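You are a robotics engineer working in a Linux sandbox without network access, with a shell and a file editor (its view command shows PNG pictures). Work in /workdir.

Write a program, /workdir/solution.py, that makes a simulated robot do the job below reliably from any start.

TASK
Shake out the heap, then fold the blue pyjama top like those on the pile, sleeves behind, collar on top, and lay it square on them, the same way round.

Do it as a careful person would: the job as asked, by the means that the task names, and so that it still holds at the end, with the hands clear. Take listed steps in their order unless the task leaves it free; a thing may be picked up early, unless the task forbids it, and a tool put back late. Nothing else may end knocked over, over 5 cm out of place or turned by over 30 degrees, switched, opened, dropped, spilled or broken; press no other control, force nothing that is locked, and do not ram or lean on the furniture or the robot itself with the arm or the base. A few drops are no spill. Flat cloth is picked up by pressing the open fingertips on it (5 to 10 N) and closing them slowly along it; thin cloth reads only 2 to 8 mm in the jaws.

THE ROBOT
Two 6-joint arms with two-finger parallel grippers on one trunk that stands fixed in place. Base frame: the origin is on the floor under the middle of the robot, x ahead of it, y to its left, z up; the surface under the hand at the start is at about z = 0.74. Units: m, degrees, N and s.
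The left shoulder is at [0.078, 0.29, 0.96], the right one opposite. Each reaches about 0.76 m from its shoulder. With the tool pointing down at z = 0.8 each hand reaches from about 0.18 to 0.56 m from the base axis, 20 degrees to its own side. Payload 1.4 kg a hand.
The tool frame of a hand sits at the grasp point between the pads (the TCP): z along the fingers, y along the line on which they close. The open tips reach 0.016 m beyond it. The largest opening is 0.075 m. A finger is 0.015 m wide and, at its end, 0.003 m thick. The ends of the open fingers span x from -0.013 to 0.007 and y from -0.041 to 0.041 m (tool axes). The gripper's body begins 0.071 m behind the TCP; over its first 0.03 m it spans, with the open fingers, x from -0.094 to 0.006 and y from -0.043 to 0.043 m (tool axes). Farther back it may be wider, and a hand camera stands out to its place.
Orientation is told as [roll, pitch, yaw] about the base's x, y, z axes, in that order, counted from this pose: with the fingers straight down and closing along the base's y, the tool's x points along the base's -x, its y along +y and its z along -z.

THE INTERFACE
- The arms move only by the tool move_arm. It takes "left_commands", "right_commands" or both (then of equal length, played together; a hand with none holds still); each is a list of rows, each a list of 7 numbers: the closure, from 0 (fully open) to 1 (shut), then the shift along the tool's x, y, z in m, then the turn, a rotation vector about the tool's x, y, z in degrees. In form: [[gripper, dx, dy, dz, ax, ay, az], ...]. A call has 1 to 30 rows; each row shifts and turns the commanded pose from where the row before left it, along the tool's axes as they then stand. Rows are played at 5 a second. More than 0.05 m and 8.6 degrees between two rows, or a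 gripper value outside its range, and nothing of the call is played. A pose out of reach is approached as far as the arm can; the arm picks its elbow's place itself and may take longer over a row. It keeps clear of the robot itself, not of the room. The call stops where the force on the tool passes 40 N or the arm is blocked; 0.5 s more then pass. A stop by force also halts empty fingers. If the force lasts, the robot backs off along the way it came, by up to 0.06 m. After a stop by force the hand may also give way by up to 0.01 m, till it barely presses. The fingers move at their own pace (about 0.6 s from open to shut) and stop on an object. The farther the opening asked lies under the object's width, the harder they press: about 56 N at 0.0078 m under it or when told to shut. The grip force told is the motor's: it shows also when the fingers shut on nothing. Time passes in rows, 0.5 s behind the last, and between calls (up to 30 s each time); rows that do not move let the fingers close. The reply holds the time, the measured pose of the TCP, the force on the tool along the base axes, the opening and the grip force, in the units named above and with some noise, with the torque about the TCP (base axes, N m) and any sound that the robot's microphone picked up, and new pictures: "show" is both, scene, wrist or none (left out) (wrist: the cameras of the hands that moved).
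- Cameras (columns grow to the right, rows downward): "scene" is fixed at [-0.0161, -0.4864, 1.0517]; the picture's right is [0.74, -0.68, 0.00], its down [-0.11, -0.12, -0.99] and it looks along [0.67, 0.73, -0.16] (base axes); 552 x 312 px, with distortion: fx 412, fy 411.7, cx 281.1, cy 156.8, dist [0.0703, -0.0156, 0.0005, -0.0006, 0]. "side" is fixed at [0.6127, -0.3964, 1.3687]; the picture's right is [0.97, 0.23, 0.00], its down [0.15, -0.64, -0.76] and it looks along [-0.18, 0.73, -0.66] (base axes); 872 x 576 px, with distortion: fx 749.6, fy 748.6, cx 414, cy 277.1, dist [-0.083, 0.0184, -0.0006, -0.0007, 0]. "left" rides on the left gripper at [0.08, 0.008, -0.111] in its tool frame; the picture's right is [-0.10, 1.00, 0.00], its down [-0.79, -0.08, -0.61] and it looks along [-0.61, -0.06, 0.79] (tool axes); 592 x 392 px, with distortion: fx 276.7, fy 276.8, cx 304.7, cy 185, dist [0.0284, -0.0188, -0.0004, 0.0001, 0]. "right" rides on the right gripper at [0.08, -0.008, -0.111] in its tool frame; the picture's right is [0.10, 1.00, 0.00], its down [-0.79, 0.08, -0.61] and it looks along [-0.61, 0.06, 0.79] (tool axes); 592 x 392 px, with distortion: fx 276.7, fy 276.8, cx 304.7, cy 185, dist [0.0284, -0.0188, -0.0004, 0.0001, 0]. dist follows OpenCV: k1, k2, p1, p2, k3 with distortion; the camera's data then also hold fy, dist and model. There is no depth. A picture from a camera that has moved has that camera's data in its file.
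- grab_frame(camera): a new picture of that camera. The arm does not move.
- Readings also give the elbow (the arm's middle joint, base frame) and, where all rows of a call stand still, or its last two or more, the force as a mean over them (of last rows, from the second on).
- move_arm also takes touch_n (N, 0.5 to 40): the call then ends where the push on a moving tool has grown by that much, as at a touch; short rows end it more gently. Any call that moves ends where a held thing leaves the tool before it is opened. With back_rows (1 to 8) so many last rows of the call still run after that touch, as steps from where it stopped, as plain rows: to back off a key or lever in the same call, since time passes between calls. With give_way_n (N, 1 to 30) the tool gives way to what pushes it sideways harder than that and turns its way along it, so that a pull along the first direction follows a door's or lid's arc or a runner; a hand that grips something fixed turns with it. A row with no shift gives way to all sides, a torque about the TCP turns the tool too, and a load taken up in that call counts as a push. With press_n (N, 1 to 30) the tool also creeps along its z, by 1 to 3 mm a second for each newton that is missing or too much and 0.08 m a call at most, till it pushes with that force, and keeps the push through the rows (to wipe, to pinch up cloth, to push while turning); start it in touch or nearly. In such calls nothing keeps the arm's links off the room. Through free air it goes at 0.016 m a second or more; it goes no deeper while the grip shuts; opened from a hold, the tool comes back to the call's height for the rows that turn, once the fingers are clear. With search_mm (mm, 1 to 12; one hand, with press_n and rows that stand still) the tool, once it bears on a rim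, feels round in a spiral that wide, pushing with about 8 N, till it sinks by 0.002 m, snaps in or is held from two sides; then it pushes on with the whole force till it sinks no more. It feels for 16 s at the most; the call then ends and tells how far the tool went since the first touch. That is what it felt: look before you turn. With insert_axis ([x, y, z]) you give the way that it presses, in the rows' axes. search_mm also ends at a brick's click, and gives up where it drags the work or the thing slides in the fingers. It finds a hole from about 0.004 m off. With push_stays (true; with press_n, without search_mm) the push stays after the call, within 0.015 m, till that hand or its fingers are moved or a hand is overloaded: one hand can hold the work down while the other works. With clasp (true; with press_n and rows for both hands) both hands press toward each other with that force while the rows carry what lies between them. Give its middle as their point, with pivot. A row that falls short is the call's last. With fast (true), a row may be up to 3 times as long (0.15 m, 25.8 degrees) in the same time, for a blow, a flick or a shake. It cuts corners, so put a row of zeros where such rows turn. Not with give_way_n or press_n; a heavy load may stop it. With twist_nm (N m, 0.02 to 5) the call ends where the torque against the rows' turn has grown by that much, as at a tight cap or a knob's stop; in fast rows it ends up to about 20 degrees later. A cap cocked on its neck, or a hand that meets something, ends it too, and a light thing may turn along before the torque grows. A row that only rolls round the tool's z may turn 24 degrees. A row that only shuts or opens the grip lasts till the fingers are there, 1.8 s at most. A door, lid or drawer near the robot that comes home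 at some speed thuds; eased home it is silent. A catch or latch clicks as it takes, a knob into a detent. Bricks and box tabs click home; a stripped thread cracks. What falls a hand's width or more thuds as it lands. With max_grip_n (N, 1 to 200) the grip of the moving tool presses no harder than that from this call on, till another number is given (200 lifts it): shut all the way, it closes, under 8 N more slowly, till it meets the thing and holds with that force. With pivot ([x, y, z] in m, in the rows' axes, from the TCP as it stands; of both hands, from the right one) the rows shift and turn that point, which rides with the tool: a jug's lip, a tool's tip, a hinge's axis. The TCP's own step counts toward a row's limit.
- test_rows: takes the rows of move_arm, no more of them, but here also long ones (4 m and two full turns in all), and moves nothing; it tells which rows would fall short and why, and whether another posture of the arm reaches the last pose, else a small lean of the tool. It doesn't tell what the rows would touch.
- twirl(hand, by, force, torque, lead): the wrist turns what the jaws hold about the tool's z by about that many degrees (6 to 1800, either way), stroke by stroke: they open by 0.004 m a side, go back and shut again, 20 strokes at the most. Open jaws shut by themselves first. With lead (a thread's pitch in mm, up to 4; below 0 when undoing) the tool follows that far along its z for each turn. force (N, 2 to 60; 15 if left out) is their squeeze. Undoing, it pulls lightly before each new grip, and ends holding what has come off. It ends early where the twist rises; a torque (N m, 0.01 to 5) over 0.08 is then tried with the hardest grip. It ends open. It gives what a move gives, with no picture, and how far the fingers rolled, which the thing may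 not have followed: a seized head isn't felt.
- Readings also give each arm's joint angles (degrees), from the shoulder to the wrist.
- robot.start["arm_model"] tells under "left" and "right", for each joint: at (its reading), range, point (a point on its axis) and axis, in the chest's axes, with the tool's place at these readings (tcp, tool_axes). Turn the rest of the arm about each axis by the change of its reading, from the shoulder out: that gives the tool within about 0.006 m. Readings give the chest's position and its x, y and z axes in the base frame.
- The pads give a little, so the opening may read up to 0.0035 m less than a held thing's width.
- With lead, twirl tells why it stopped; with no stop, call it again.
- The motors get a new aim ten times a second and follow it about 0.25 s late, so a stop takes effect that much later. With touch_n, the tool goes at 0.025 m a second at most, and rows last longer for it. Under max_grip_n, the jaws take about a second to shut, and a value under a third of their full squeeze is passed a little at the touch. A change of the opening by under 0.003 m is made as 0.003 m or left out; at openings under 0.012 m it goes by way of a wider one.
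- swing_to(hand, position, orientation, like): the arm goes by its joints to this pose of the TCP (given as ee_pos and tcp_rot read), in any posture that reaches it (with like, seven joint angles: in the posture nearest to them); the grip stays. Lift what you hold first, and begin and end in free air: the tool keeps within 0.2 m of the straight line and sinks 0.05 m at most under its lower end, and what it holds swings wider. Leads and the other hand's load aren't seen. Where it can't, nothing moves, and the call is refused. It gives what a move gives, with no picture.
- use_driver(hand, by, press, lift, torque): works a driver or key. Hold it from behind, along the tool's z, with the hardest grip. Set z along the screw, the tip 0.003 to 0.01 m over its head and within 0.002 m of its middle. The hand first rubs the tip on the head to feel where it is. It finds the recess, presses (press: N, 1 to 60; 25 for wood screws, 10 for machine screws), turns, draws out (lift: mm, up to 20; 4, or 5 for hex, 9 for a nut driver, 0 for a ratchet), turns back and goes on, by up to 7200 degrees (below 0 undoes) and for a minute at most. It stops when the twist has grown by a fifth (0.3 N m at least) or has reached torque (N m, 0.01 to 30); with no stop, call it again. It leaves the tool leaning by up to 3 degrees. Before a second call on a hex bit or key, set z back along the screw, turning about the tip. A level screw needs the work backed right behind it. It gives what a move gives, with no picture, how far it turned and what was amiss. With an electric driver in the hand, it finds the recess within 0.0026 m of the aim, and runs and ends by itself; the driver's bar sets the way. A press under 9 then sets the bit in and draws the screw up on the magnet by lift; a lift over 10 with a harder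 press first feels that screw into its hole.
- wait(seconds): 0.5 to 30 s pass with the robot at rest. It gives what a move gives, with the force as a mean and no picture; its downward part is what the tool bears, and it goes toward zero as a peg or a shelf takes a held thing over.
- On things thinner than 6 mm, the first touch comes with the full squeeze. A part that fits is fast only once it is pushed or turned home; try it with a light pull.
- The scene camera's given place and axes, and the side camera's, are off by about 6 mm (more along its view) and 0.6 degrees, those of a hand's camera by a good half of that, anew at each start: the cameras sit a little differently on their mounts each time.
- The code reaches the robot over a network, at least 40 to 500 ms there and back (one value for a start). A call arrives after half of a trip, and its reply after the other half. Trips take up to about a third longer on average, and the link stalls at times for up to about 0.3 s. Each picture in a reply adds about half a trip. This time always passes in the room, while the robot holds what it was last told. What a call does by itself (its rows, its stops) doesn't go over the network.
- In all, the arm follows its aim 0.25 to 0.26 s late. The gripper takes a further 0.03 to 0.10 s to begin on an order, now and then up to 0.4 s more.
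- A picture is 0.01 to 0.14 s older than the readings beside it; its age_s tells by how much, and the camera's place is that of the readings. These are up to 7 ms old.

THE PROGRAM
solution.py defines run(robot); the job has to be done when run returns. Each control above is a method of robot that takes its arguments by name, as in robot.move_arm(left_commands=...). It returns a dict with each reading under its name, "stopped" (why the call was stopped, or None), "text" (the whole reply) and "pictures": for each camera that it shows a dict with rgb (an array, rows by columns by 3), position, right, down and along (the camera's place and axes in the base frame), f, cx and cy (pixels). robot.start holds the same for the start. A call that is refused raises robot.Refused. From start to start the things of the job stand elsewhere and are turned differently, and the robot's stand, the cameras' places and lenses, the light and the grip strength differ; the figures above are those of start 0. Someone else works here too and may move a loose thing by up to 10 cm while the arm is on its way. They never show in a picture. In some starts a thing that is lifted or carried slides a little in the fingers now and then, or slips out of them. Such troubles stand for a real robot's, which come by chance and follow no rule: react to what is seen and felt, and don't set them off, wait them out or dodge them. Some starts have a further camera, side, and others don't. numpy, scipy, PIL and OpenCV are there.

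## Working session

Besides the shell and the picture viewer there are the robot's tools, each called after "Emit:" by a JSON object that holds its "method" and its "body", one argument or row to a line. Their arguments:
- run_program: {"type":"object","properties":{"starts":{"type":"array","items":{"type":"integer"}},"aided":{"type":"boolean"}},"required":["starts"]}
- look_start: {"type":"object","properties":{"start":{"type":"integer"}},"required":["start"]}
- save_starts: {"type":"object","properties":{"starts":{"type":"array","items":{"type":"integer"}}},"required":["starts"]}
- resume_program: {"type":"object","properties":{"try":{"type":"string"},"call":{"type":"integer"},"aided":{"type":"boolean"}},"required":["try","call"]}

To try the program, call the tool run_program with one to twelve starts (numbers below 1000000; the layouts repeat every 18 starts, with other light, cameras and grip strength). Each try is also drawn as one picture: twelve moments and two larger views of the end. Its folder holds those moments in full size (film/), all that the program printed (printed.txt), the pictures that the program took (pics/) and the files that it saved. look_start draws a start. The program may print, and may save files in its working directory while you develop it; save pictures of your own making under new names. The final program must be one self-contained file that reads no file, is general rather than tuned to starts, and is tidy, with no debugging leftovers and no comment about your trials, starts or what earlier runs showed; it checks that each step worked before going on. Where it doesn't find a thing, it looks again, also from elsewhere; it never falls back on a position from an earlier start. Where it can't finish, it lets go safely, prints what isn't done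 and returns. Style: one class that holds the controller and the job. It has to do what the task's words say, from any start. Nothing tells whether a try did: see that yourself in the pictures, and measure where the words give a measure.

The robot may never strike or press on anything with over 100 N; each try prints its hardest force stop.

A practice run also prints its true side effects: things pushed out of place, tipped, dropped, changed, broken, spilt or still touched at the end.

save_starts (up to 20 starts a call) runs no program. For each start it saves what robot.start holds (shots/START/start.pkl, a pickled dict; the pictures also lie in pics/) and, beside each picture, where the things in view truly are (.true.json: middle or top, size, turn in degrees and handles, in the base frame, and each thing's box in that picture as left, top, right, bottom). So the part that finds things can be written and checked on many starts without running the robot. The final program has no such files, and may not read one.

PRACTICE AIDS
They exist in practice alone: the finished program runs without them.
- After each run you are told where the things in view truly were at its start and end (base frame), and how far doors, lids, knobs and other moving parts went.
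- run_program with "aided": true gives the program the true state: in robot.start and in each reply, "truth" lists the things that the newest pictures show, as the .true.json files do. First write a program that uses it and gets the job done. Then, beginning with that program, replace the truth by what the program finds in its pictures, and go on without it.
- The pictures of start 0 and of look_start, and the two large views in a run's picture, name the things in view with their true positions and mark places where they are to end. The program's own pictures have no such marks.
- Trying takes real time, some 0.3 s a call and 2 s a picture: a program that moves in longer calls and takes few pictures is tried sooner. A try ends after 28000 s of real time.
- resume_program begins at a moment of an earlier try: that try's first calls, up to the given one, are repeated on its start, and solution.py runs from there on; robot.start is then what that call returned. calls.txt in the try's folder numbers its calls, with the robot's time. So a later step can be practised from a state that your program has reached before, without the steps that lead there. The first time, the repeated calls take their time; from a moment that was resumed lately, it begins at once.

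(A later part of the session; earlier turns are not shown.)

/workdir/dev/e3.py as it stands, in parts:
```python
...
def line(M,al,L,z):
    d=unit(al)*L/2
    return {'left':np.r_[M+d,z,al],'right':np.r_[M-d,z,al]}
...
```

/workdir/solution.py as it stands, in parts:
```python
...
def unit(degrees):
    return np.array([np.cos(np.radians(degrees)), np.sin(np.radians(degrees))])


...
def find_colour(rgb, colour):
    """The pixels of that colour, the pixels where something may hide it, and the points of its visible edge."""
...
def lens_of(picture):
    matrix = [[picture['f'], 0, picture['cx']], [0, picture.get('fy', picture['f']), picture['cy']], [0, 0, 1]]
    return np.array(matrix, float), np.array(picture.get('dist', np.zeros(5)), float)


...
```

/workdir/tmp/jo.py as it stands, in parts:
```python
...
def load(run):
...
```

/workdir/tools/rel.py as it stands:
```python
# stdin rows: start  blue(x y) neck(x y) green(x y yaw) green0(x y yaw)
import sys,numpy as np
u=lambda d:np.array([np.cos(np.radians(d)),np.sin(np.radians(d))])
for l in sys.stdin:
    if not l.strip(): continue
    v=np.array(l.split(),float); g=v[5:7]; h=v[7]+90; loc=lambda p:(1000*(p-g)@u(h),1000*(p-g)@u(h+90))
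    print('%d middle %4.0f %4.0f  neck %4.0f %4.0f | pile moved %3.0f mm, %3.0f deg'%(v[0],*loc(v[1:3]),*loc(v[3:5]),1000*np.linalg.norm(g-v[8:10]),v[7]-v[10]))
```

```bash
cd /workdir; python3 tools/fin.py '036*'; python3 tools/rel.py <<'E'
234 .445 -.394 .55 -.368 .448 -.397 -76 .441 -.406 -83
235 .351 -.397 .453 -.448 .362 -.405 -113 .366 -.41 -111
236 .505 -.41 .609 -.377 .507 -.413 -77 .511 -.429 -82
237 .355 -.382 .465 -.412 .365 -.391 -99 .365 -.395 -97
238 .436 -.469 .536 -.514 .44 -.481 -113 .454 -.495 -110
239 .423 -.437 .535 -.449 .43 -.445 -89 .446 -.448 -86
240 .334 -.382 .45 -.378 .345 -.386 -83 .333 -.392 -86
241 .351 -.4 .461 -.38 .361 -.396 -78 .349 -.405 -81
242 .369 -.419 .478 -.402 .374 -.419 -78 .364 -.424 -82
243 .478 -.387 .593 -.38 .487 -.387 -84 .489 -.398 -88
244 .418 -.391 .527 -.393 .415 -.395 -88 .413 -.403 -92
245 .495 -.393 .606 -.405 .505 -.395 -95 .513 -.404 -100
E
grep -il "stopped" runs/036*/calls.txt; grep -ih "stopped" runs/036*/calls.txt | cut -c1-200 | head
```

```text
234 middle   -2    4  neck  106    3 | pile moved  11 mm,   7 deg
235 middle  -13    3  neck  101   -4 | pile moved   6 mm,  -2 deg
236 middle   -1    3  neck  107   12 | pile moved  16 mm,   5 deg
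237 middle  -11    7  neck  102   -5 | pile moved   4 mm,  -2 deg
238 middle   -8    9  neck  101    7 | pile moved  20 mm,  -3 deg
239 middle   -7    8  neck  105   -6 | pile moved  16 mm,  -3 deg
240 middle  -10    5  neck  105   -5 | pile moved  13 mm,   3 deg
241 middle  -11   -2  neck  101   -5 | pile moved  15 mm,   3 deg
242 middle   -5    1  neck  105   -5 | pile moved  11 mm,   4 deg
243 middle   -9    1  neck  106   -4 | pile moved  11 mm,   4 deg
244 middle    3    4  neck  112   -2 | pile moved   8 mm,   4 deg
245 middle  -10    1  neck  101   -1 | pile moved  12 mm,   5 deg
```

View /workdir/tmp/a.png

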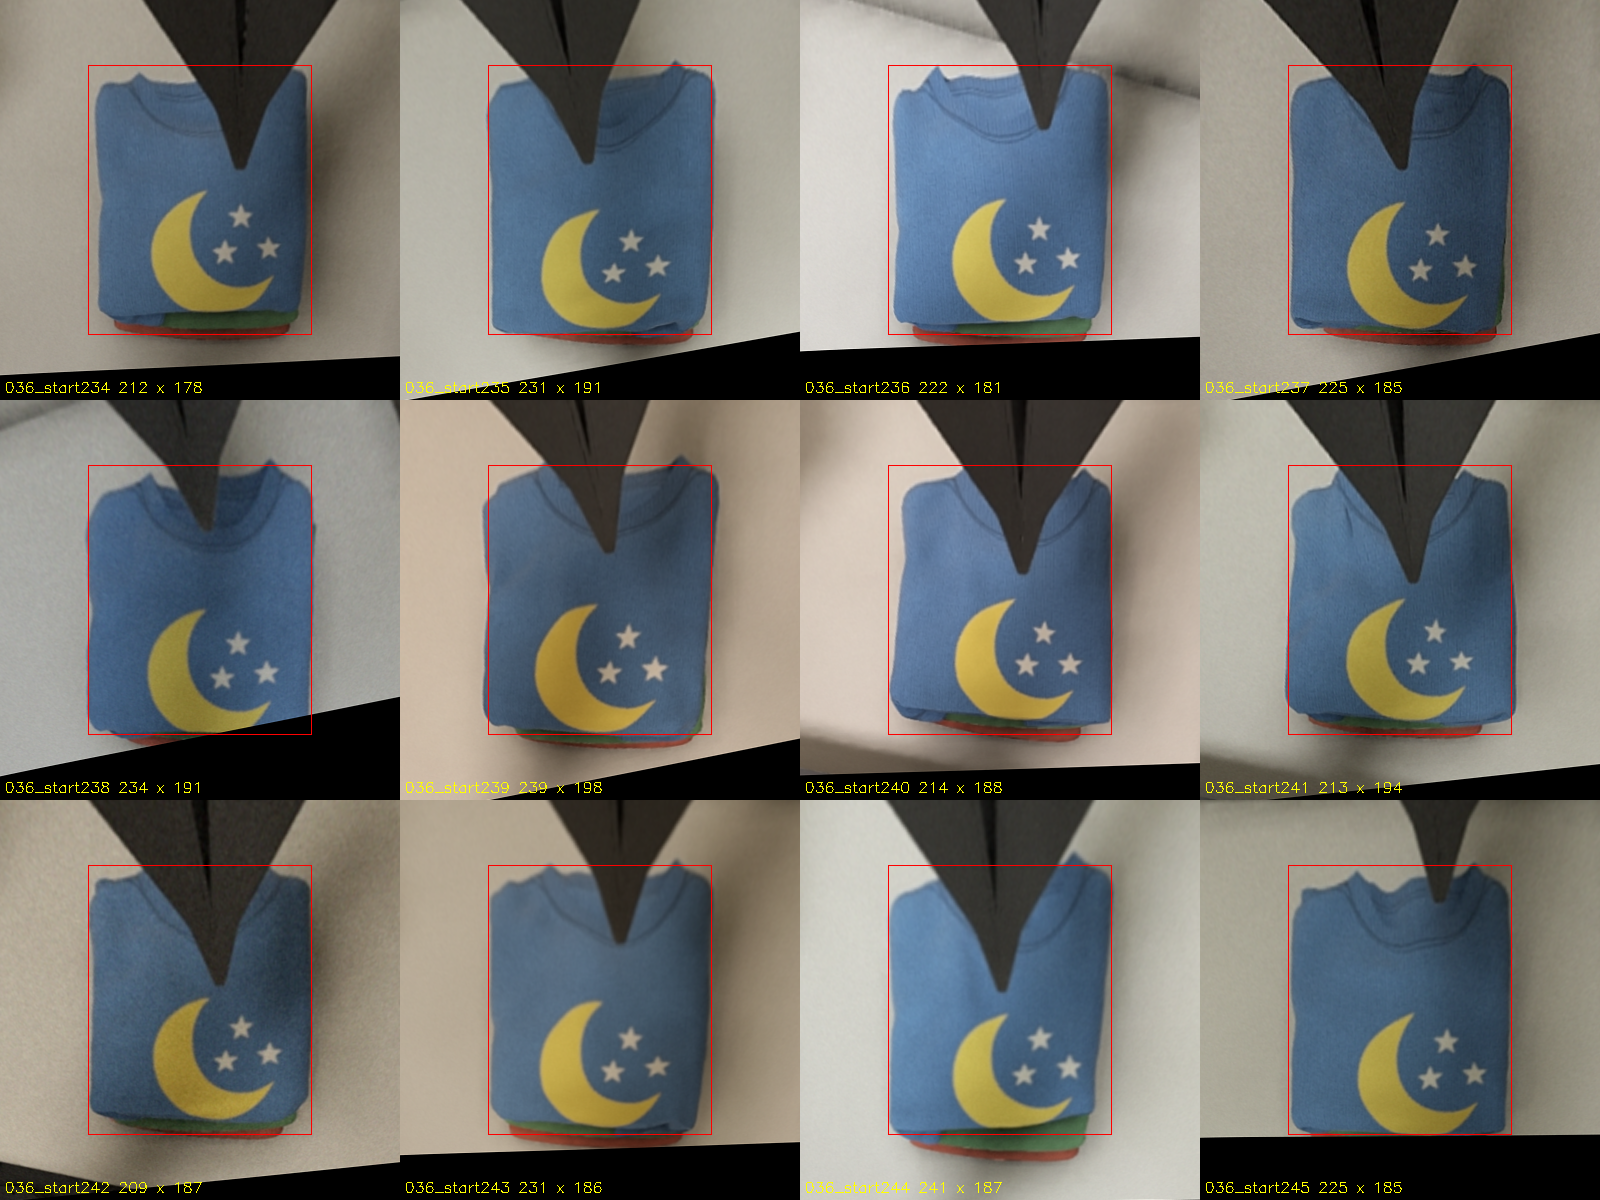

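View /workdir/tmp/b.png

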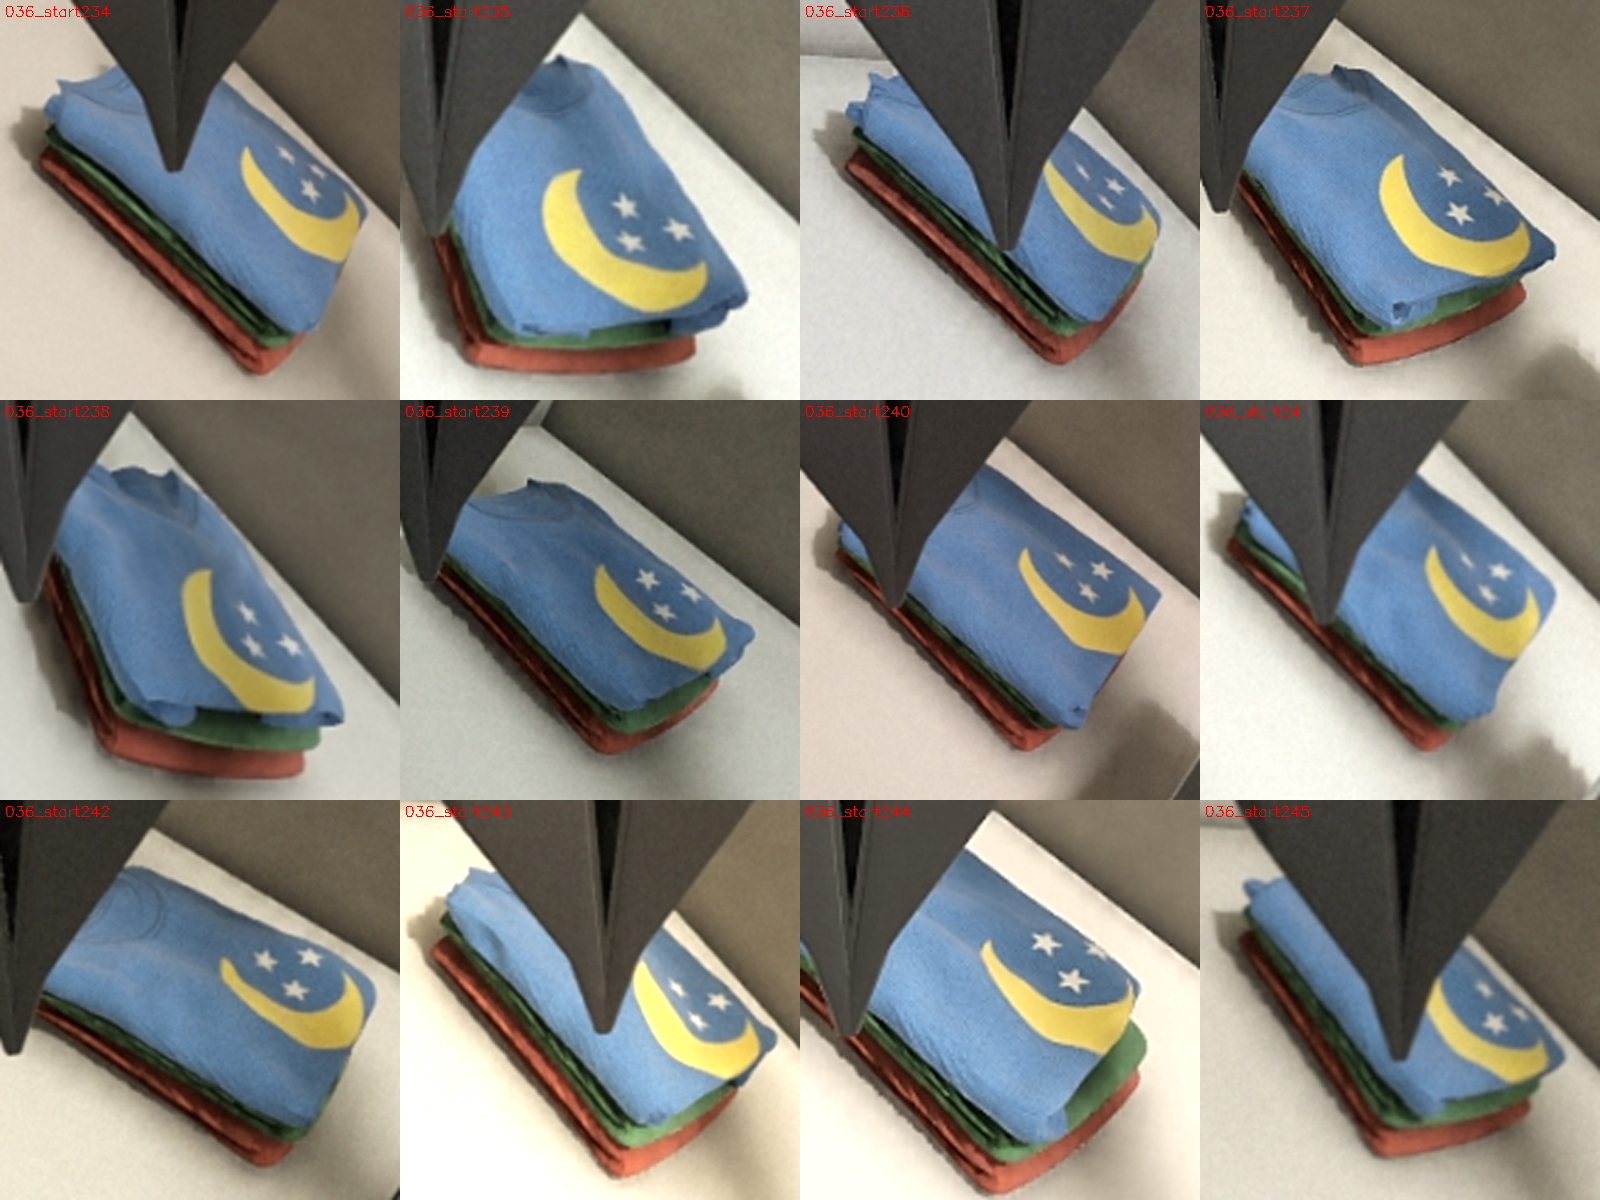

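Emit:
{"method": "run_program", "body": {
  "starts": [246,247,248,249,250,251,3001,40404,123457,555555,777778,999999]
}}

```text
start 246: the program ran to its end; ended at 210 s after 85 calls; force stops 0; side effects: none; picture: runs/037_start246/film.png
truly, at the start (base frame, m): blue pyjama top middle [0.411, 0.009, 0.742], its own corners (two of the hem, then the upper outer ends) [[0.187, 0.185, 0.742], [0.173, -0.148, 0.742], [0.515, -0.248, 0.743], [0.536, 0.256, 0.743]], the middle of its top edge [0.614, 0.0, 0.742], 100% lying open; folded green pyjama top middle [0.338, -0.496, 0.771], turned -100.0 degrees; folded red pyjama top middle [0.337, -0.497, 0.75], turned -102.0 degrees
truly, at the end (base frame, m): blue pyjama top middle [0.328, -0.497, 0.793], its own corners (two of the hem, then the upper outer ends) [[0.429, -0.476, 0.783], [0.429, -0.515, 0.786], [0.358, -0.432, 0.783], [0.346, -0.531, 0.791]], the middle of its top edge [0.44, -0.525, 0.793], 27% lying open; folded green pyjama top middle [0.345, -0.498, 0.771], turned -97.0 degrees; folded red pyjama top middle [0.339, -0.508, 0.75], turned -100.0 degrees; bathroom door lever middle [-0.012, -0.819, 1.021], turned to -0.0 degrees (shut 0.0, open 40.0)
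truly, parts that move: bathroom door lever turns from 0 (shut) to 40 (open) degrees: -0 at the start, -0 to -0 on the way, -0 at the end
Done: the blue top lies folded on the pile.

start 247: the program ran to its end; ended at 205 s after 85 calls; force stops 0; side effects: none; picture: runs/037_start247/film.png
truly, at the start (base frame, m): blue pyjama top middle [0.474, 0.042, 0.742], its own corners (two of the hem, then the upper outer ends) [[0.245, 0.211, 0.742], [0.241, -0.122, 0.742], [0.586, -0.212, 0.743], [0.592, 0.293, 0.743]], the middle of its top edge [0.677, 0.039, 0.742], 100% lying open; folded green pyjama top middle [0.461, -0.388, 0.771], turned -70.0 degrees; folded red pyjama top middle [0.459, -0.382, 0.75], turned -73.0 degrees
truly, at the end (base frame, m): blue pyjama top middle [0.453, -0.376, 0.793], its own corners (two of the hem, then the upper outer ends) [[0.533, -0.316, 0.783], [0.541, -0.345, 0.783], [0.447, -0.317, 0.783], [0.466, -0.383, 0.807]], the middle of its top edge [0.556, -0.327, 0.789], 28% lying open; folded green pyjama top middle [0.463, -0.376, 0.771], turned -65.0 degrees; folded red pyjama top middle [0.459, -0.383, 0.75], turned -65.0 degrees
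Done: the blue top lies folded on the pile.

start 248: the program ran to its end; ended at 225 s after 99 calls; force stops 0; side effects: none; picture: runs/037_start248/film.png
truly, at the start (base frame, m): blue pyjama top middle [0.469, -0.07, 0.742], its own corners (two of the hem, then the upper outer ends) [[0.241, 0.101, 0.742], [0.234, -0.232, 0.742], [0.578, -0.325, 0.743], [0.589, 0.179, 0.743]], the middle of its top edge [0.672, -0.075, 0.742], 100% lying open; folded green pyjama top middle [0.458, -0.477, 0.771], turned -110.0 degrees; folded red pyjama top middle [0.457, -0.47, 0.75], turned -113.0 degrees
truly, at the end (base frame, m): blue pyjama top middle [0.421, -0.456, 0.793], its own corners (two of the hem, then the upper outer ends) [[0.534, -0.466, 0.783], [0.505, -0.498, 0.792], [0.453, -0.404, 0.783], [0.434, -0.49, 0.805]], the middle of its top edge [0.524, -0.502, 0.797], 28% lying open; folded green pyjama top middle [0.437, -0.46, 0.771], turned -112.0 degrees; folded red pyjama top middle [0.432, -0.46, 0.75], turned -115.0 degrees
Done: the blue top lies folded on the pile.

start 249: the program ran to its end; ended at 221 s after 85 calls; force stops 0; side effects: none; picture: runs/037_start249/film.png
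truly, at the start (base frame, m): blue pyjama top middle [0.463, 0.074, 0.742], its own corners (two of the hem, then the upper outer ends) [[0.234, 0.244, 0.742], [0.229, -0.089, 0.742], [0.574, -0.18, 0.743], [0.582, 0.324, 0.743]], the middle of its top edge [0.666, 0.07, 0.742], 100% lying open; folded green pyjama top middle [0.474, -0.341, 0.771], turned -89.0 degrees; folded red pyjama top middle [0.473, -0.338, 0.75], turned -92.0 degrees
truly, at the end (base frame, m): blue pyjama top middle [0.466, -0.328, 0.793], its own corners (two of the hem, then the upper outer ends) [[0.566, -0.299, 0.783], [0.565, -0.332, 0.783], [0.482, -0.265, 0.783], [0.479, -0.336, 0.79]], the middle of its top edge [0.579, -0.323, 0.788], 27% lying open; folded green pyjama top middle [0.476, -0.331, 0.771], turned -86.0 degrees; folded red pyjama top middle [0.476, -0.328, 0.75], turned -85.0 degrees
Done: the blue top lies folded on the pile.

start 250: the program ran to its end; ended at 195 s after 86 calls; force stops 0; side effects: none; picture: runs/037_start250/film.png
truly, at the start (base frame, m): blue pyjama top middle [0.403, -0.03, 0.742], its own corners (two of the hem, then the upper outer ends) [[0.172, 0.137, 0.742], [0.171, -0.196, 0.742], [0.517, -0.283, 0.743], [0.518, 0.222, 0.743]], the middle of its top edge [0.606, -0.031, 0.742], 100% lying open; folded green pyjama top middle [0.337, -0.51, 0.771], turned -102.0 degrees
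truly, at the end (base frame, m): blue pyjama top middle [0.32, -0.497, 0.792], its own corners (two of the hem, then the upper outer ends) [[0.428, -0.505, 0.783], [0.419, -0.542, 0.786], [0.371, -0.448, 0.783], [0.322, -0.54, 0.791]], the middle of its top edge [0.422, -0.54, 0.792], 28% lying open; folded green pyjama top middle [0.326, -0.502, 0.771], turned -109.0 degrees; folded red pyjama top middle [0.32, -0.504, 0.75], turned -110.0 degrees
Done: the blue top lies folded on the pile.

start 251: the program ran to its end; ended at 179 s after 75 calls; force stops 0; side effects: none; picture: runs/037_start251/film.png
truly, at the start (base frame, m): blue pyjama top middle [0.45, 0.125, 0.742], its own corners (two of the hem, then the upper outer ends) [[0.222, 0.295, 0.742], [0.216, -0.038, 0.742], [0.56, -0.13, 0.743], [0.569, 0.375, 0.743]], the middle of its top edge [0.653, 0.121, 0.742], 100% lying open; folded green pyjama top middle [0.417, -0.326, 0.771], turned -123.0 degrees; folded red pyjama top middle [0.415, -0.318, 0.75], turned -125.0 degrees
truly, at the end (base frame, m): blue pyjama top middle [0.398, -0.316, 0.793], its own corners (two of the hem, then the upper outer ends) [[0.497, -0.35, 0.783], [0.477, -0.373, 0.786], [0.437, -0.269, 0.783], [0.409, -0.366, 0.792]], the middle of its top edge [0.492, -0.38, 0.788], 28% lying open; folded green pyjama top middle [0.417, -0.326, 0.771], turned -123.0 degrees; folded red pyjama top middle [0.415, -0.318, 0.75], turned -125.0 degrees
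Done: the blue top lies folded on the pile.

start 3001: the program ran to its end; ended at 192 s after 85 calls; force stops 0; side effects: none; picture: runs/037_start3001/film.png
truly, at the start (base frame, m): blue pyjama top middle [0.474, 0.042, 0.742], its own corners (two of the hem, then the upper outer ends) [[0.245, 0.211, 0.742], [0.241, -0.122, 0.742], [0.586, -0.212, 0.743], [0.592, 0.293, 0.743]], the middle of its top edge [0.677, 0.039, 0.742], 100% lying open; folded green pyjama top middle [0.461, -0.388, 0.771], turned -70.0 degrees; folded red pyjama top middle [0.459, -0.382, 0.75], turned -73.0 degrees
truly, at the end (base frame, m): blue pyjama top middle [0.453, -0.378, 0.792], its own corners (two of the hem, then the upper outer ends) [[0.529, -0.322, 0.783], [0.534, -0.35, 0.783], [0.448, -0.32, 0.783], [0.483, -0.407, 0.791]], the middle of its top edge [0.557, -0.334, 0.788], 28% lying open; folded green pyjama top middle [0.462, -0.378, 0.771], turned -67.0 degrees; folded red pyjama top middle [0.46, -0.383, 0.75], turned -68.0 degrees
Done: the blue top lies folded on the pile.

start 40404: the program ran to its end; ended at 194 s after 86 calls; force stops 0; side effects: none; picture: runs/037_start40404/film.png
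truly, at the start (base frame, m): blue pyjama top middle [0.411, 0.009, 0.742], its own corners (two of the hem, then the upper outer ends) [[0.187, 0.185, 0.742], [0.173, -0.148, 0.742], [0.515, -0.248, 0.743], [0.536, 0.256, 0.743]], the middle of its top edge [0.614, 0.0, 0.742], 100% lying open; folded green pyjama top middle [0.338, -0.496, 0.771], turned -100.0 degrees; folded red pyjama top middle [0.337, -0.497, 0.75], turned -102.0 degrees
truly, at the end (base frame, m): blue pyjama top middle [0.321, -0.485, 0.792], its own corners (two of the hem, then the upper outer ends) [[0.425, -0.493, 0.783], [0.407, -0.538, 0.783], [0.357, -0.441, 0.783], [0.354, -0.531, 0.792]], the middle of its top edge [0.425, -0.524, 0.787], 28% lying open; folded green pyjama top middle [0.335, -0.49, 0.771], turned -104.0 degrees; folded red pyjama top middle [0.329, -0.494, 0.75], turned -107.0 degrees
Done: the blue top lies folded on the pile.

start 123457: the program ran to its end; ended at 218 s after 85 calls; force stops 0; side effects: none; picture: runs/037_start123457/film.png
truly, at the start (base frame, m): blue pyjama top middle [0.474, 0.042, 0.742], its own corners (two of the hem, then the upper outer ends) [[0.245, 0.211, 0.742], [0.241, -0.122, 0.742], [0.586, -0.212, 0.743], [0.592, 0.293, 0.743]], the middle of its top edge [0.677, 0.039, 0.742], 100% lying open; folded green pyjama top middle [0.461, -0.388, 0.771], turned -70.0 degrees; folded red pyjama top middle [0.458, -0.383, 0.75], turned -73.0 degrees
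truly, at the end (base frame, m): blue pyjama top middle [0.458, -0.379, 0.793], its own corners (two of the hem, then the upper outer ends) [[0.542, -0.321, 0.783], [0.544, -0.353, 0.783], [0.459, -0.316, 0.783], [0.496, -0.401, 0.798]], the middle of its top edge [0.56, -0.327, 0.784], 28% lying open; folded green pyjama top middle [0.468, -0.375, 0.771], turned -65.0 degrees; folded red pyjama top middle [0.464, -0.382, 0.75], turned -65.0 degrees
Done: the blue top lies folded on the pile.

start 555555: the program ran to its end; ended at 191 s after 85 calls; force stops 0; side effects: none; picture: runs/037_start555555/film.png
truly, at the start (base frame, m): blue pyjama top middle [0.418, 0.044, 0.742], its own corners (two of the hem, then the upper outer ends) [[0.191, 0.216, 0.742], [0.182, -0.116, 0.742], [0.526, -0.211, 0.743], [0.539, 0.293, 0.743]], the middle of its top edge [0.621, 0.039, 0.742], 100% lying open; folded green pyjama top middle [0.365, -0.395, 0.771], turned -97.0 degrees; folded red pyjama top middle [0.364, -0.398, 0.75], turned -100.0 degrees
truly, at the end (base frame, m): blue pyjama top middle [0.361, -0.385, 0.794], its own corners (two of the hem, then the upper outer ends) [[0.46, -0.371, 0.783], [0.464, -0.408, 0.784], [0.396, -0.321, 0.783], [0.387, -0.417, 0.803]], the middle of its top edge [0.471, -0.409, 0.795], 27% lying open; folded green pyjama top middle [0.369, -0.392, 0.771], turned -95.0 degrees; folded red pyjama top middle [0.366, -0.401, 0.75], turned -99.0 degrees
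Done: the blue top lies folded on the pile.

start 777778: the program ran to its end; ended at 257 s after 103 calls; force stops 0; side effects: none; picture: runs/037_start777778/film.png
truly, at the start (base frame, m): blue pyjama top middle [0.403, -0.03, 0.742], its own corners (two of the hem, then the upper outer ends) [[0.172, 0.137, 0.742], [0.171, -0.196, 0.742], [0.517, -0.283, 0.743], [0.518, 0.222, 0.743]], the middle of its top edge [0.606, -0.031, 0.742], 100% lying open; folded green pyjama top middle [0.337, -0.51, 0.771], turned -102.0 degrees; folded red pyjama top middle [0.335, -0.51, 0.75], turned -104.0 degrees
truly, at the end (base frame, m): blue pyjama top middle [0.309, -0.498, 0.792], its own corners (two of the hem, then the upper outer ends) [[0.409, -0.494, 0.783], [0.403, -0.539, 0.786], [0.362, -0.459, 0.783], [0.31, -0.533, 0.791]], the middle of its top edge [0.415, -0.524, 0.787], 28% lying open; folded green pyjama top middle [0.316, -0.501, 0.771], turned -105.0 degrees; folded red pyjama top middle [0.308, -0.504, 0.75], turned -109.0 degrees; bathroom door lever middle [-0.012, -0.819, 1.021], turned to -0.0 degrees (shut 0.0, open 40.0)
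truly, parts that move: bathroom door lever turns from 0 (shut) to 40 (open) degrees: -0 at the start, -0 to -0 on the way, -0 at the end
Done: the blue top lies folded on the pile.

start 999999: the program ran to its end; ended at 201 s after 88 calls; force stops 0; side effects: none; picture: runs/037_start999999/film.png
truly, at the start (base frame, m): blue pyjama top middle [0.499, 0.022, 0.742], its own corners (two of the hem, then the upper outer ends) [[0.269, 0.19, 0.742], [0.267, -0.143, 0.742], [0.612, -0.231, 0.743], [0.615, 0.273, 0.743]], the middle of its top edge [0.702, 0.021, 0.742], 100% lying open
truly, at the end (base frame, m): blue pyjama top middle [0.472, -0.389, 0.793], its own corners (two of the hem, then the upper outer ends) [[0.571, -0.348, 0.783], [0.549, -0.378, 0.783], [0.477, -0.325, 0.782], [0.509, -0.419, 0.796]], the middle of its top edge [0.589, -0.388, 0.79], 27% lying open; folded green pyjama top middle [0.485, -0.385, 0.771], turned -83.0 degrees; folded red pyjama top middle [0.484, -0.38, 0.75], turned -81.0 degrees
Done: the blue top lies folded on the pile.
```

```bash
cd /workdir; python3 tools/fin.py '037*'; python3 tools/rel.py <<'E'
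246 .328 -.497 .44 -.525 .345 -.498 -97 .338 -.496 -100
247 .453 -.376 .556 -.327 .463 -.376 -65 .461 -.388 -70
248 .421 -.456 .524 -.502 .437 -.46 -112 .458 -.477 -110
249 .466 -.328 .579 -.323 .476 -.331 -86 .474 -.341 -89
250 .32 -.497 .422 -.54 .326 -.502 -109 .337 -.51 -102
251 .398 -.316 .492 -.38 .417 -.326 -123 .417 -.326 -123
3001 .453 -.378 .557 -.334 .462 -.378 -67 .461 -.388 -70
40404 .321 -.485 .425 -.524 .335 -.49 -104 .338 -.496 -100
123457 .458 -.379 .56 -.327 .468 -.375 -65 .461 -.388 -70
555555 .361 -.385 .471 -.409 .369 -.392 -95 .365 -.395 -97
777778 .309 -.498 .415 -.524 .316 -.501 -105 .337 -.51 -102
999999 .472 -.389 .589 -.388 .485 -.385 -83 .489 -.398 -88
E
head -5 runs/037_start777778/calls.txt | cut -c1-220; grep -i "stop\|reach\|left the" runs/03[67]*/calls.txt | cut -c1-240 | head -20
```

```text
246 middle  -17   -1  neck   98  -15 | pile moved   7 mm,   3 deg
247 middle   -9    4  neck  105    5 | pile moved  12 mm,   5 deg
248 middle  -16   -2  neck   96   -6 | pile moved  27 mm,  -2 deg
249 middle  -10    4  neck  103    1 | pile moved  10 mm,   3 deg
250 middle   -7    3  neck  103   -5 | pile moved  14 mm,  -7 deg
251 middle  -21   -2  neck   92   -4 | pile moved   0 mm,   0 deg
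3001 middle   -8    4  neck  105    3 | pile moved  10 mm,   3 deg
40404 middle  -15    1  neck   96  -11 | pile moved   7 mm,  -4 deg
123457 middle  -11    1  neck  104    5 | pile moved  15 mm,   5 deg
555555 middle   -9    6  neck  103   -8 | pile moved   5 mm,   2 deg
777778 middle   -8    1  neck  102    3 | pile moved  23 mm,  -3 deg
999999 middle  -13   -2  neck  103  -16 | pile moved  14 mm,   5 deg
1 7.1 s move_arm
2 7.4 s grab_frame
3 8.0 s grab_frame
4 11.3 s move_arm
5 11.8 s grab_frame
```

View /workdir/tmp/a.png

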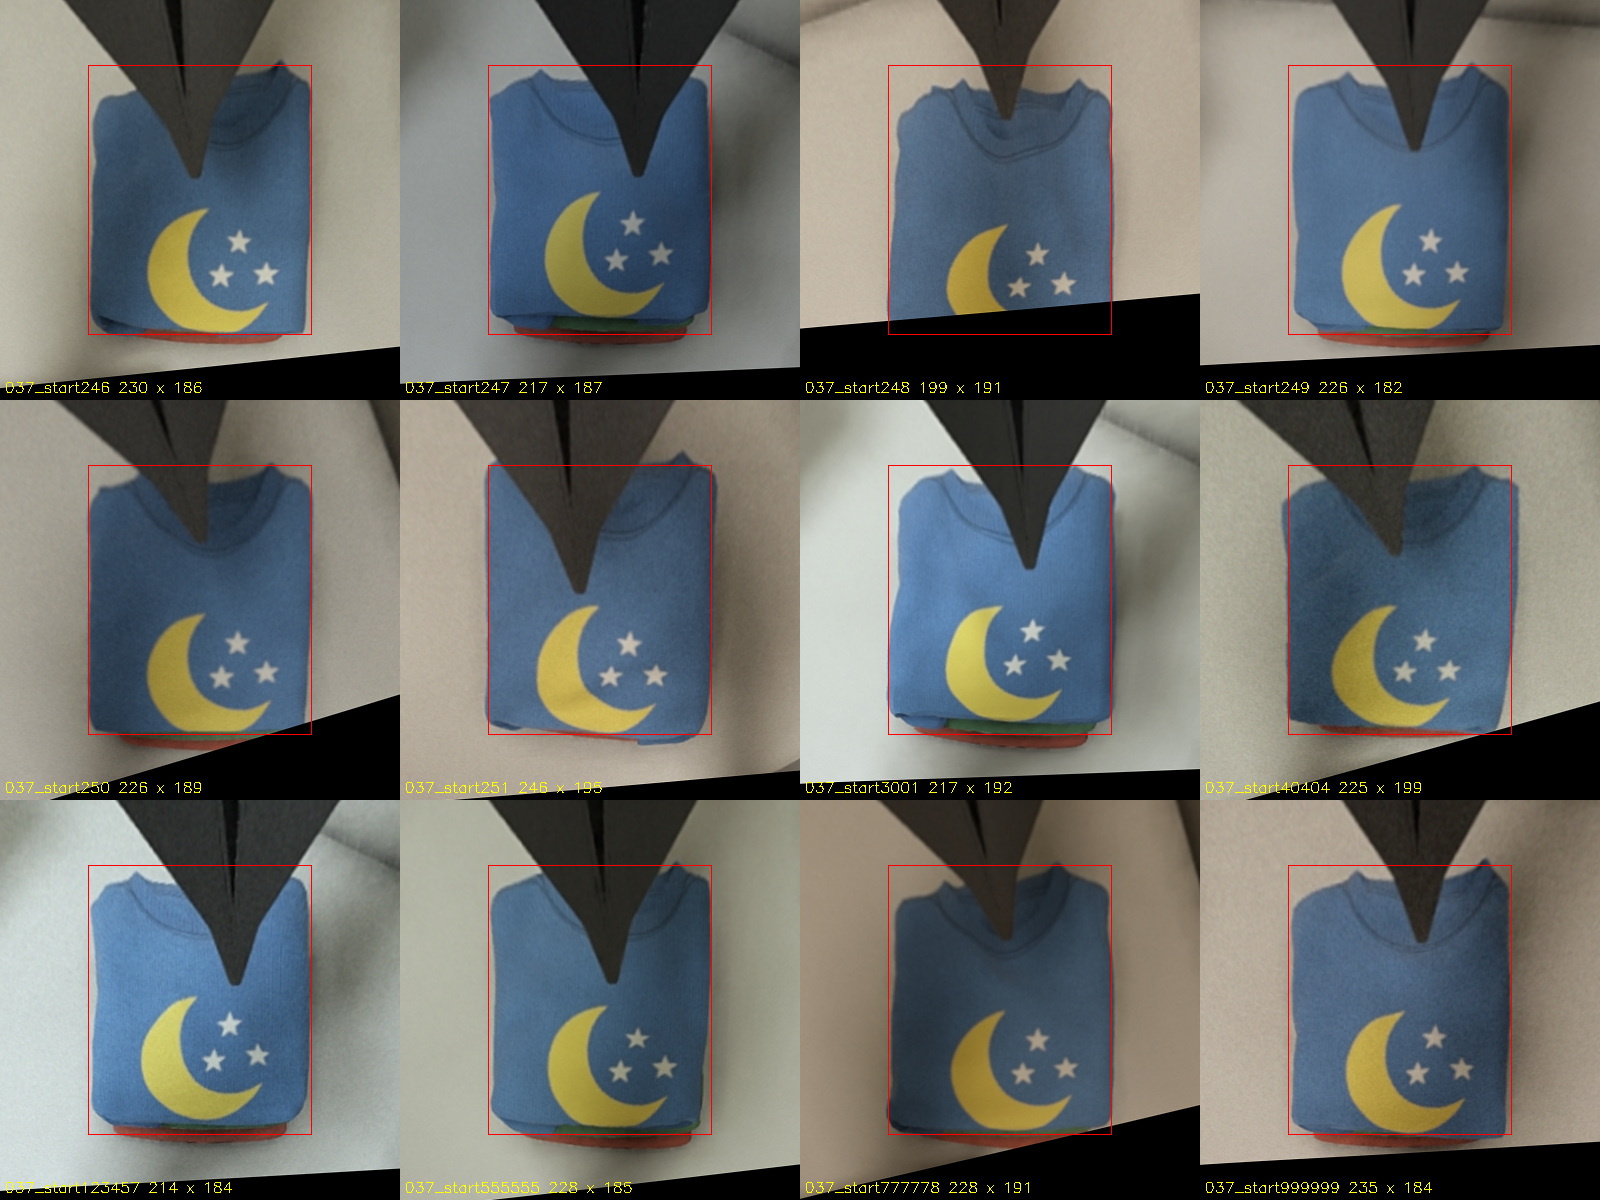

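View /workdir/tmp/b.png

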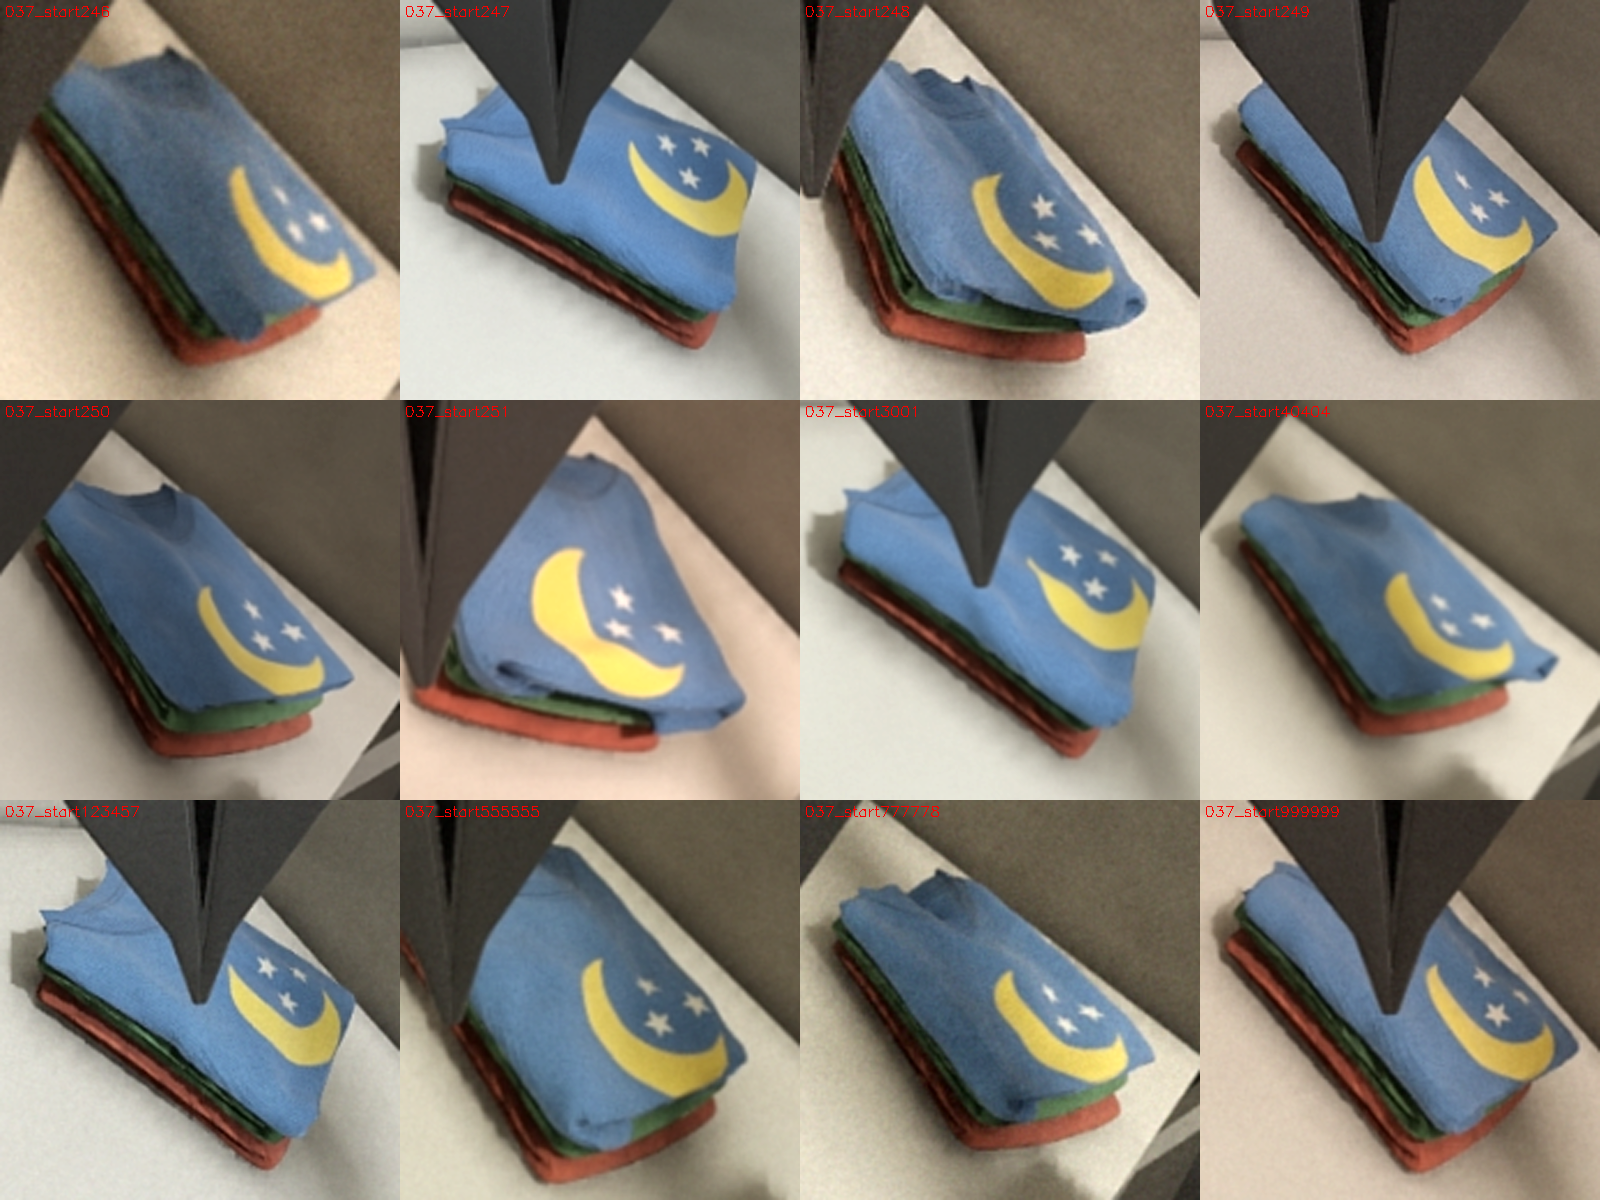

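```bash
cd /workdir && for s in 246 248 777778 250 40404 999999; do echo -n "$s: "; awk '{printf "%s", ($4=="move_arm")?"m":"g"}' runs/037_start$s/calls.txt; echo; done; for s in 234 245; do echo -n "$s: "; awk '{printf "%s", ($4=="move_arm")?"m":"g"}' runs/036_start$s/calls.txt; echo; done; ls runs/037_start248/pics/*.png | sed 's/.*\///' | tr '\n' ' '; echo; ls runs/037_start248/film runs/037_start251/film
```

```text
246: mggmggmggmggmmmmmmmmmmmmmggmggmmmmmggmggmggmmmmmmmmmmmmmmggmmmmmmmmmmmmmmmmmggmmmmmgg
248: mggmggmggmggmmmmmmmmmmmmmggmggmmmmmggmggmggmmmmmmmmmmmmmmggmmmmmmmmmmmmmmmmmggmmmmmggmmmmmggmmmmmgg
777778: mggmggmggmggmmmmmmmmmmmmmggmggmggmmmmmggmggmggmmmmmmmmmmmmmmmggmmmmmmmmmmmmmmmmmggmmmmmggmmmmmggmmmmmgg
250: mggmggmggmggmmmmmmmmmmmmmggmggmmmmmggmggmggmmmmmmmmmmmmmmmggmmmmmmmmmmmmmmmmmggmmmmmgg
40404: mggmggmggmggmmmmmmmmmmmmmggmggmmmmmggmggmggmmmmmmmmmmmmmmmggmmmmmmmmmmmmmmmmmggmmmmmgg
999999: mggmggmggmggmmmmmmmmmmmmmggmggmmmmmggmggmggmggmmmmmmmmmmmmmmggmmmmmmmmmmmmmmmmmggmmmmmgg
234: mggmggmggmggmmmmmmmmmmmmmggmggmmmmmggmggmggmggmmmmmmmmmmmmmmggmmmmmmmmmmmmmmmmmggmmmmmgg
245: mggmggmggmggmmmmmmmmmmmmmggmggmggmmmmmggmggmggmmmmmmmmmmmmmmggmmmmmmmmmmmmmmmmmggmmmmmgg
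000_left.png 000_right.png 000_scene.png 000_side.png 003_left.png 004_right.png 006_left.png 007_right.png 010_left.png 011_right.png 014_left.png 015_right.png 035_left.png 036_right.png 038_left.png 039_right.png 047_left.png 048_right.png 051_left.png 052_right.png 054_left.png 055_right.png 075_left.png 076_right.png 097_left.png 098_right.png 106_left.png 107_right.png 113_left.png 114_right.png 121_left.png 122_right.png 
runs/037_start248/film:
00_0s.png
01_15s.png
02_44s.png
03_65s.png
04_79s.png
05_93s.png
06_108s.png
07_134s.png
08_151s.png
09_178s.png
10_203s.png
11_225s.png

runs/037_start251/film:
00_0s.png
01_17s.png
02_47s.png
03_62s.png
04_74s.png
05_92s.png
06_100s.png
07_117s.png
08_135s.png
09_152s.png
10_170s.png
11_179s.png
```

View /workdir/runs/037_start251/film.png

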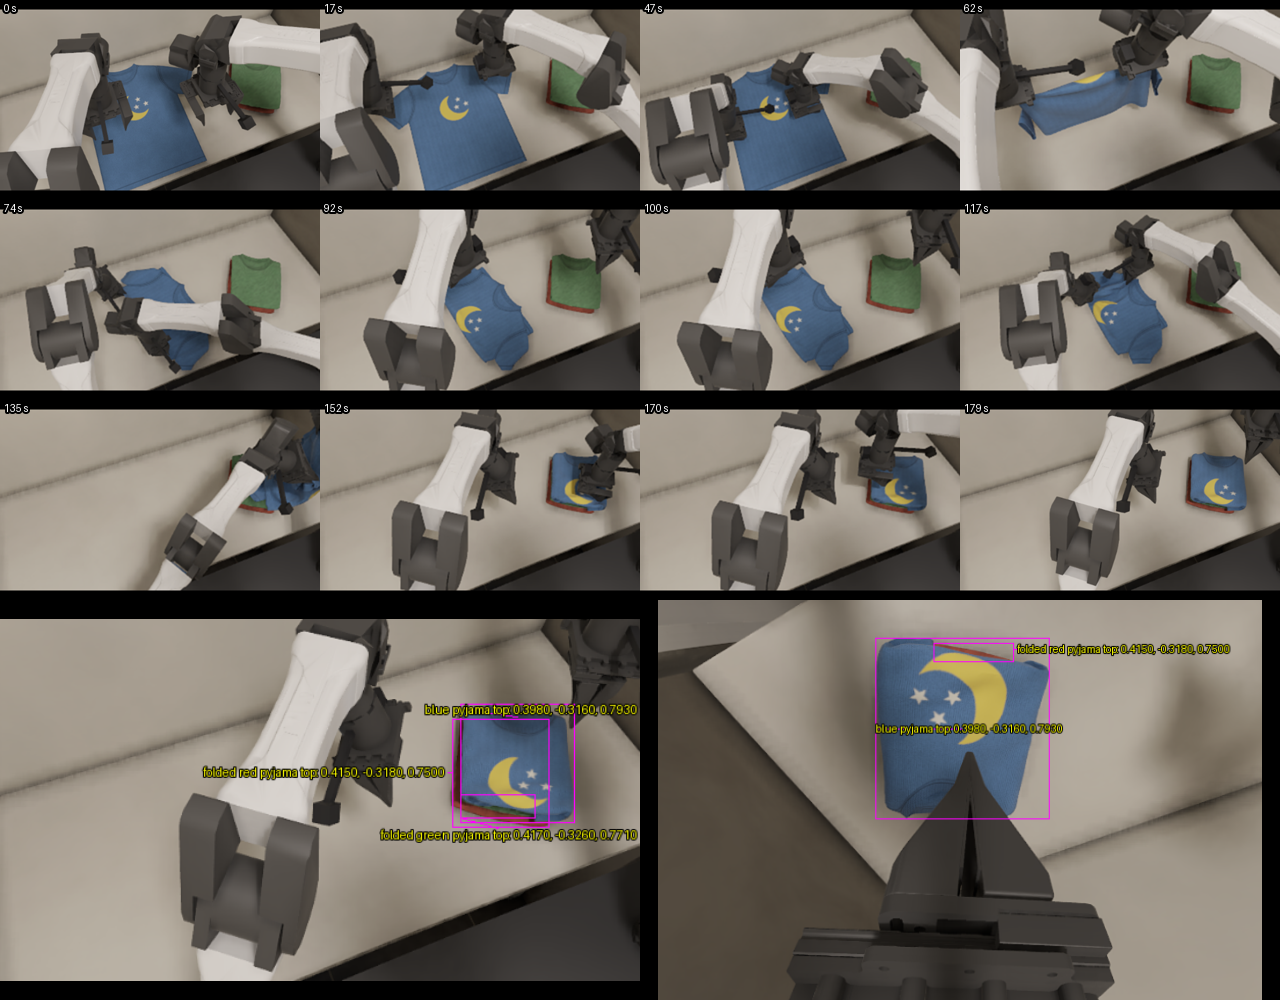

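```bash
cd /workdir && python3 - <<'E'
import sys,glob,json,cv2,numpy as np
sys.path.insert(0,'/workdir'); from solution import *
ims=[];N=520;c=0.00065
for f in ['runs/037_start248/pics/098_right.png','runs/037_start248/pics/107_right.png',sorted(glob.glob('runs/037_start251/pics/*_right.png'))[-1]]:
    P=json.load(open(f[:-3]+'json')); im=cv2.imread(f)
    fr=np.array([P['right'],P['down'],P['along']]).T; pl=np.array(P['position']); lens=lens_of(P)
    mask,_,edge=find_colour(im[:,:,::-1],'blue'); d=np.c_[cv2.undistortPoints(edge[:,None],*lens)[:,0],np.ones(len(edge))]@fr.T
    q=pl[:2]+d[:,:2]*(0.794-pl[2])/d[:,2:]; (mx,my),(w,hh),a=cv2.minAreaRect((q*1000).astype(np.float32)); h=(a+45)%90-45
    size=np.ptp(np.c_[q@unit(h),q@unit(h+90)],axis=0)*1000; m=np.array([mx,my])/1000; print(f,size.round())
    a,l=np.meshgrid((N/2-np.arange(N))*c,(N/2-np.arange(N))*c,indexing='ij'); g=m+a[...,None]*unit(h)+l[...,None]*unit(h+90)
    px=cv2.projectPoints(((np.dstack([g,np.full((N,N),0.794)])-pl)@fr).reshape(-1,3),np.zeros(3),np.zeros(3),*lens)[0].reshape(N,N,2).astype(np.float32)
    o=cv2.remap(im,px,None,cv2.INTER_CUBIC)
    for k in range(0,34): y=int(k*0.01/c); cv2.line(o,(N-60,y),(N-45,y),(0,0,255),1)
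    cv2.putText(o,f[9:17]+' ticks 1 cm',(4,16),0,0.5,(0,0,255),1); ims.append(o)
cv2.imwrite('tmp/c.png',np.hstack(ims))
E
cmp solution.py old12/solution_final.py && echo "solution.py is the validated build"
```

```text
runs/037_start248/pics/098_right.png [226. 191.]
runs/037_start248/pics/107_right.png [212. 194.]
runs/037_start251/pics/095_right.png [246. 195.]
solution.py is the validated build
```

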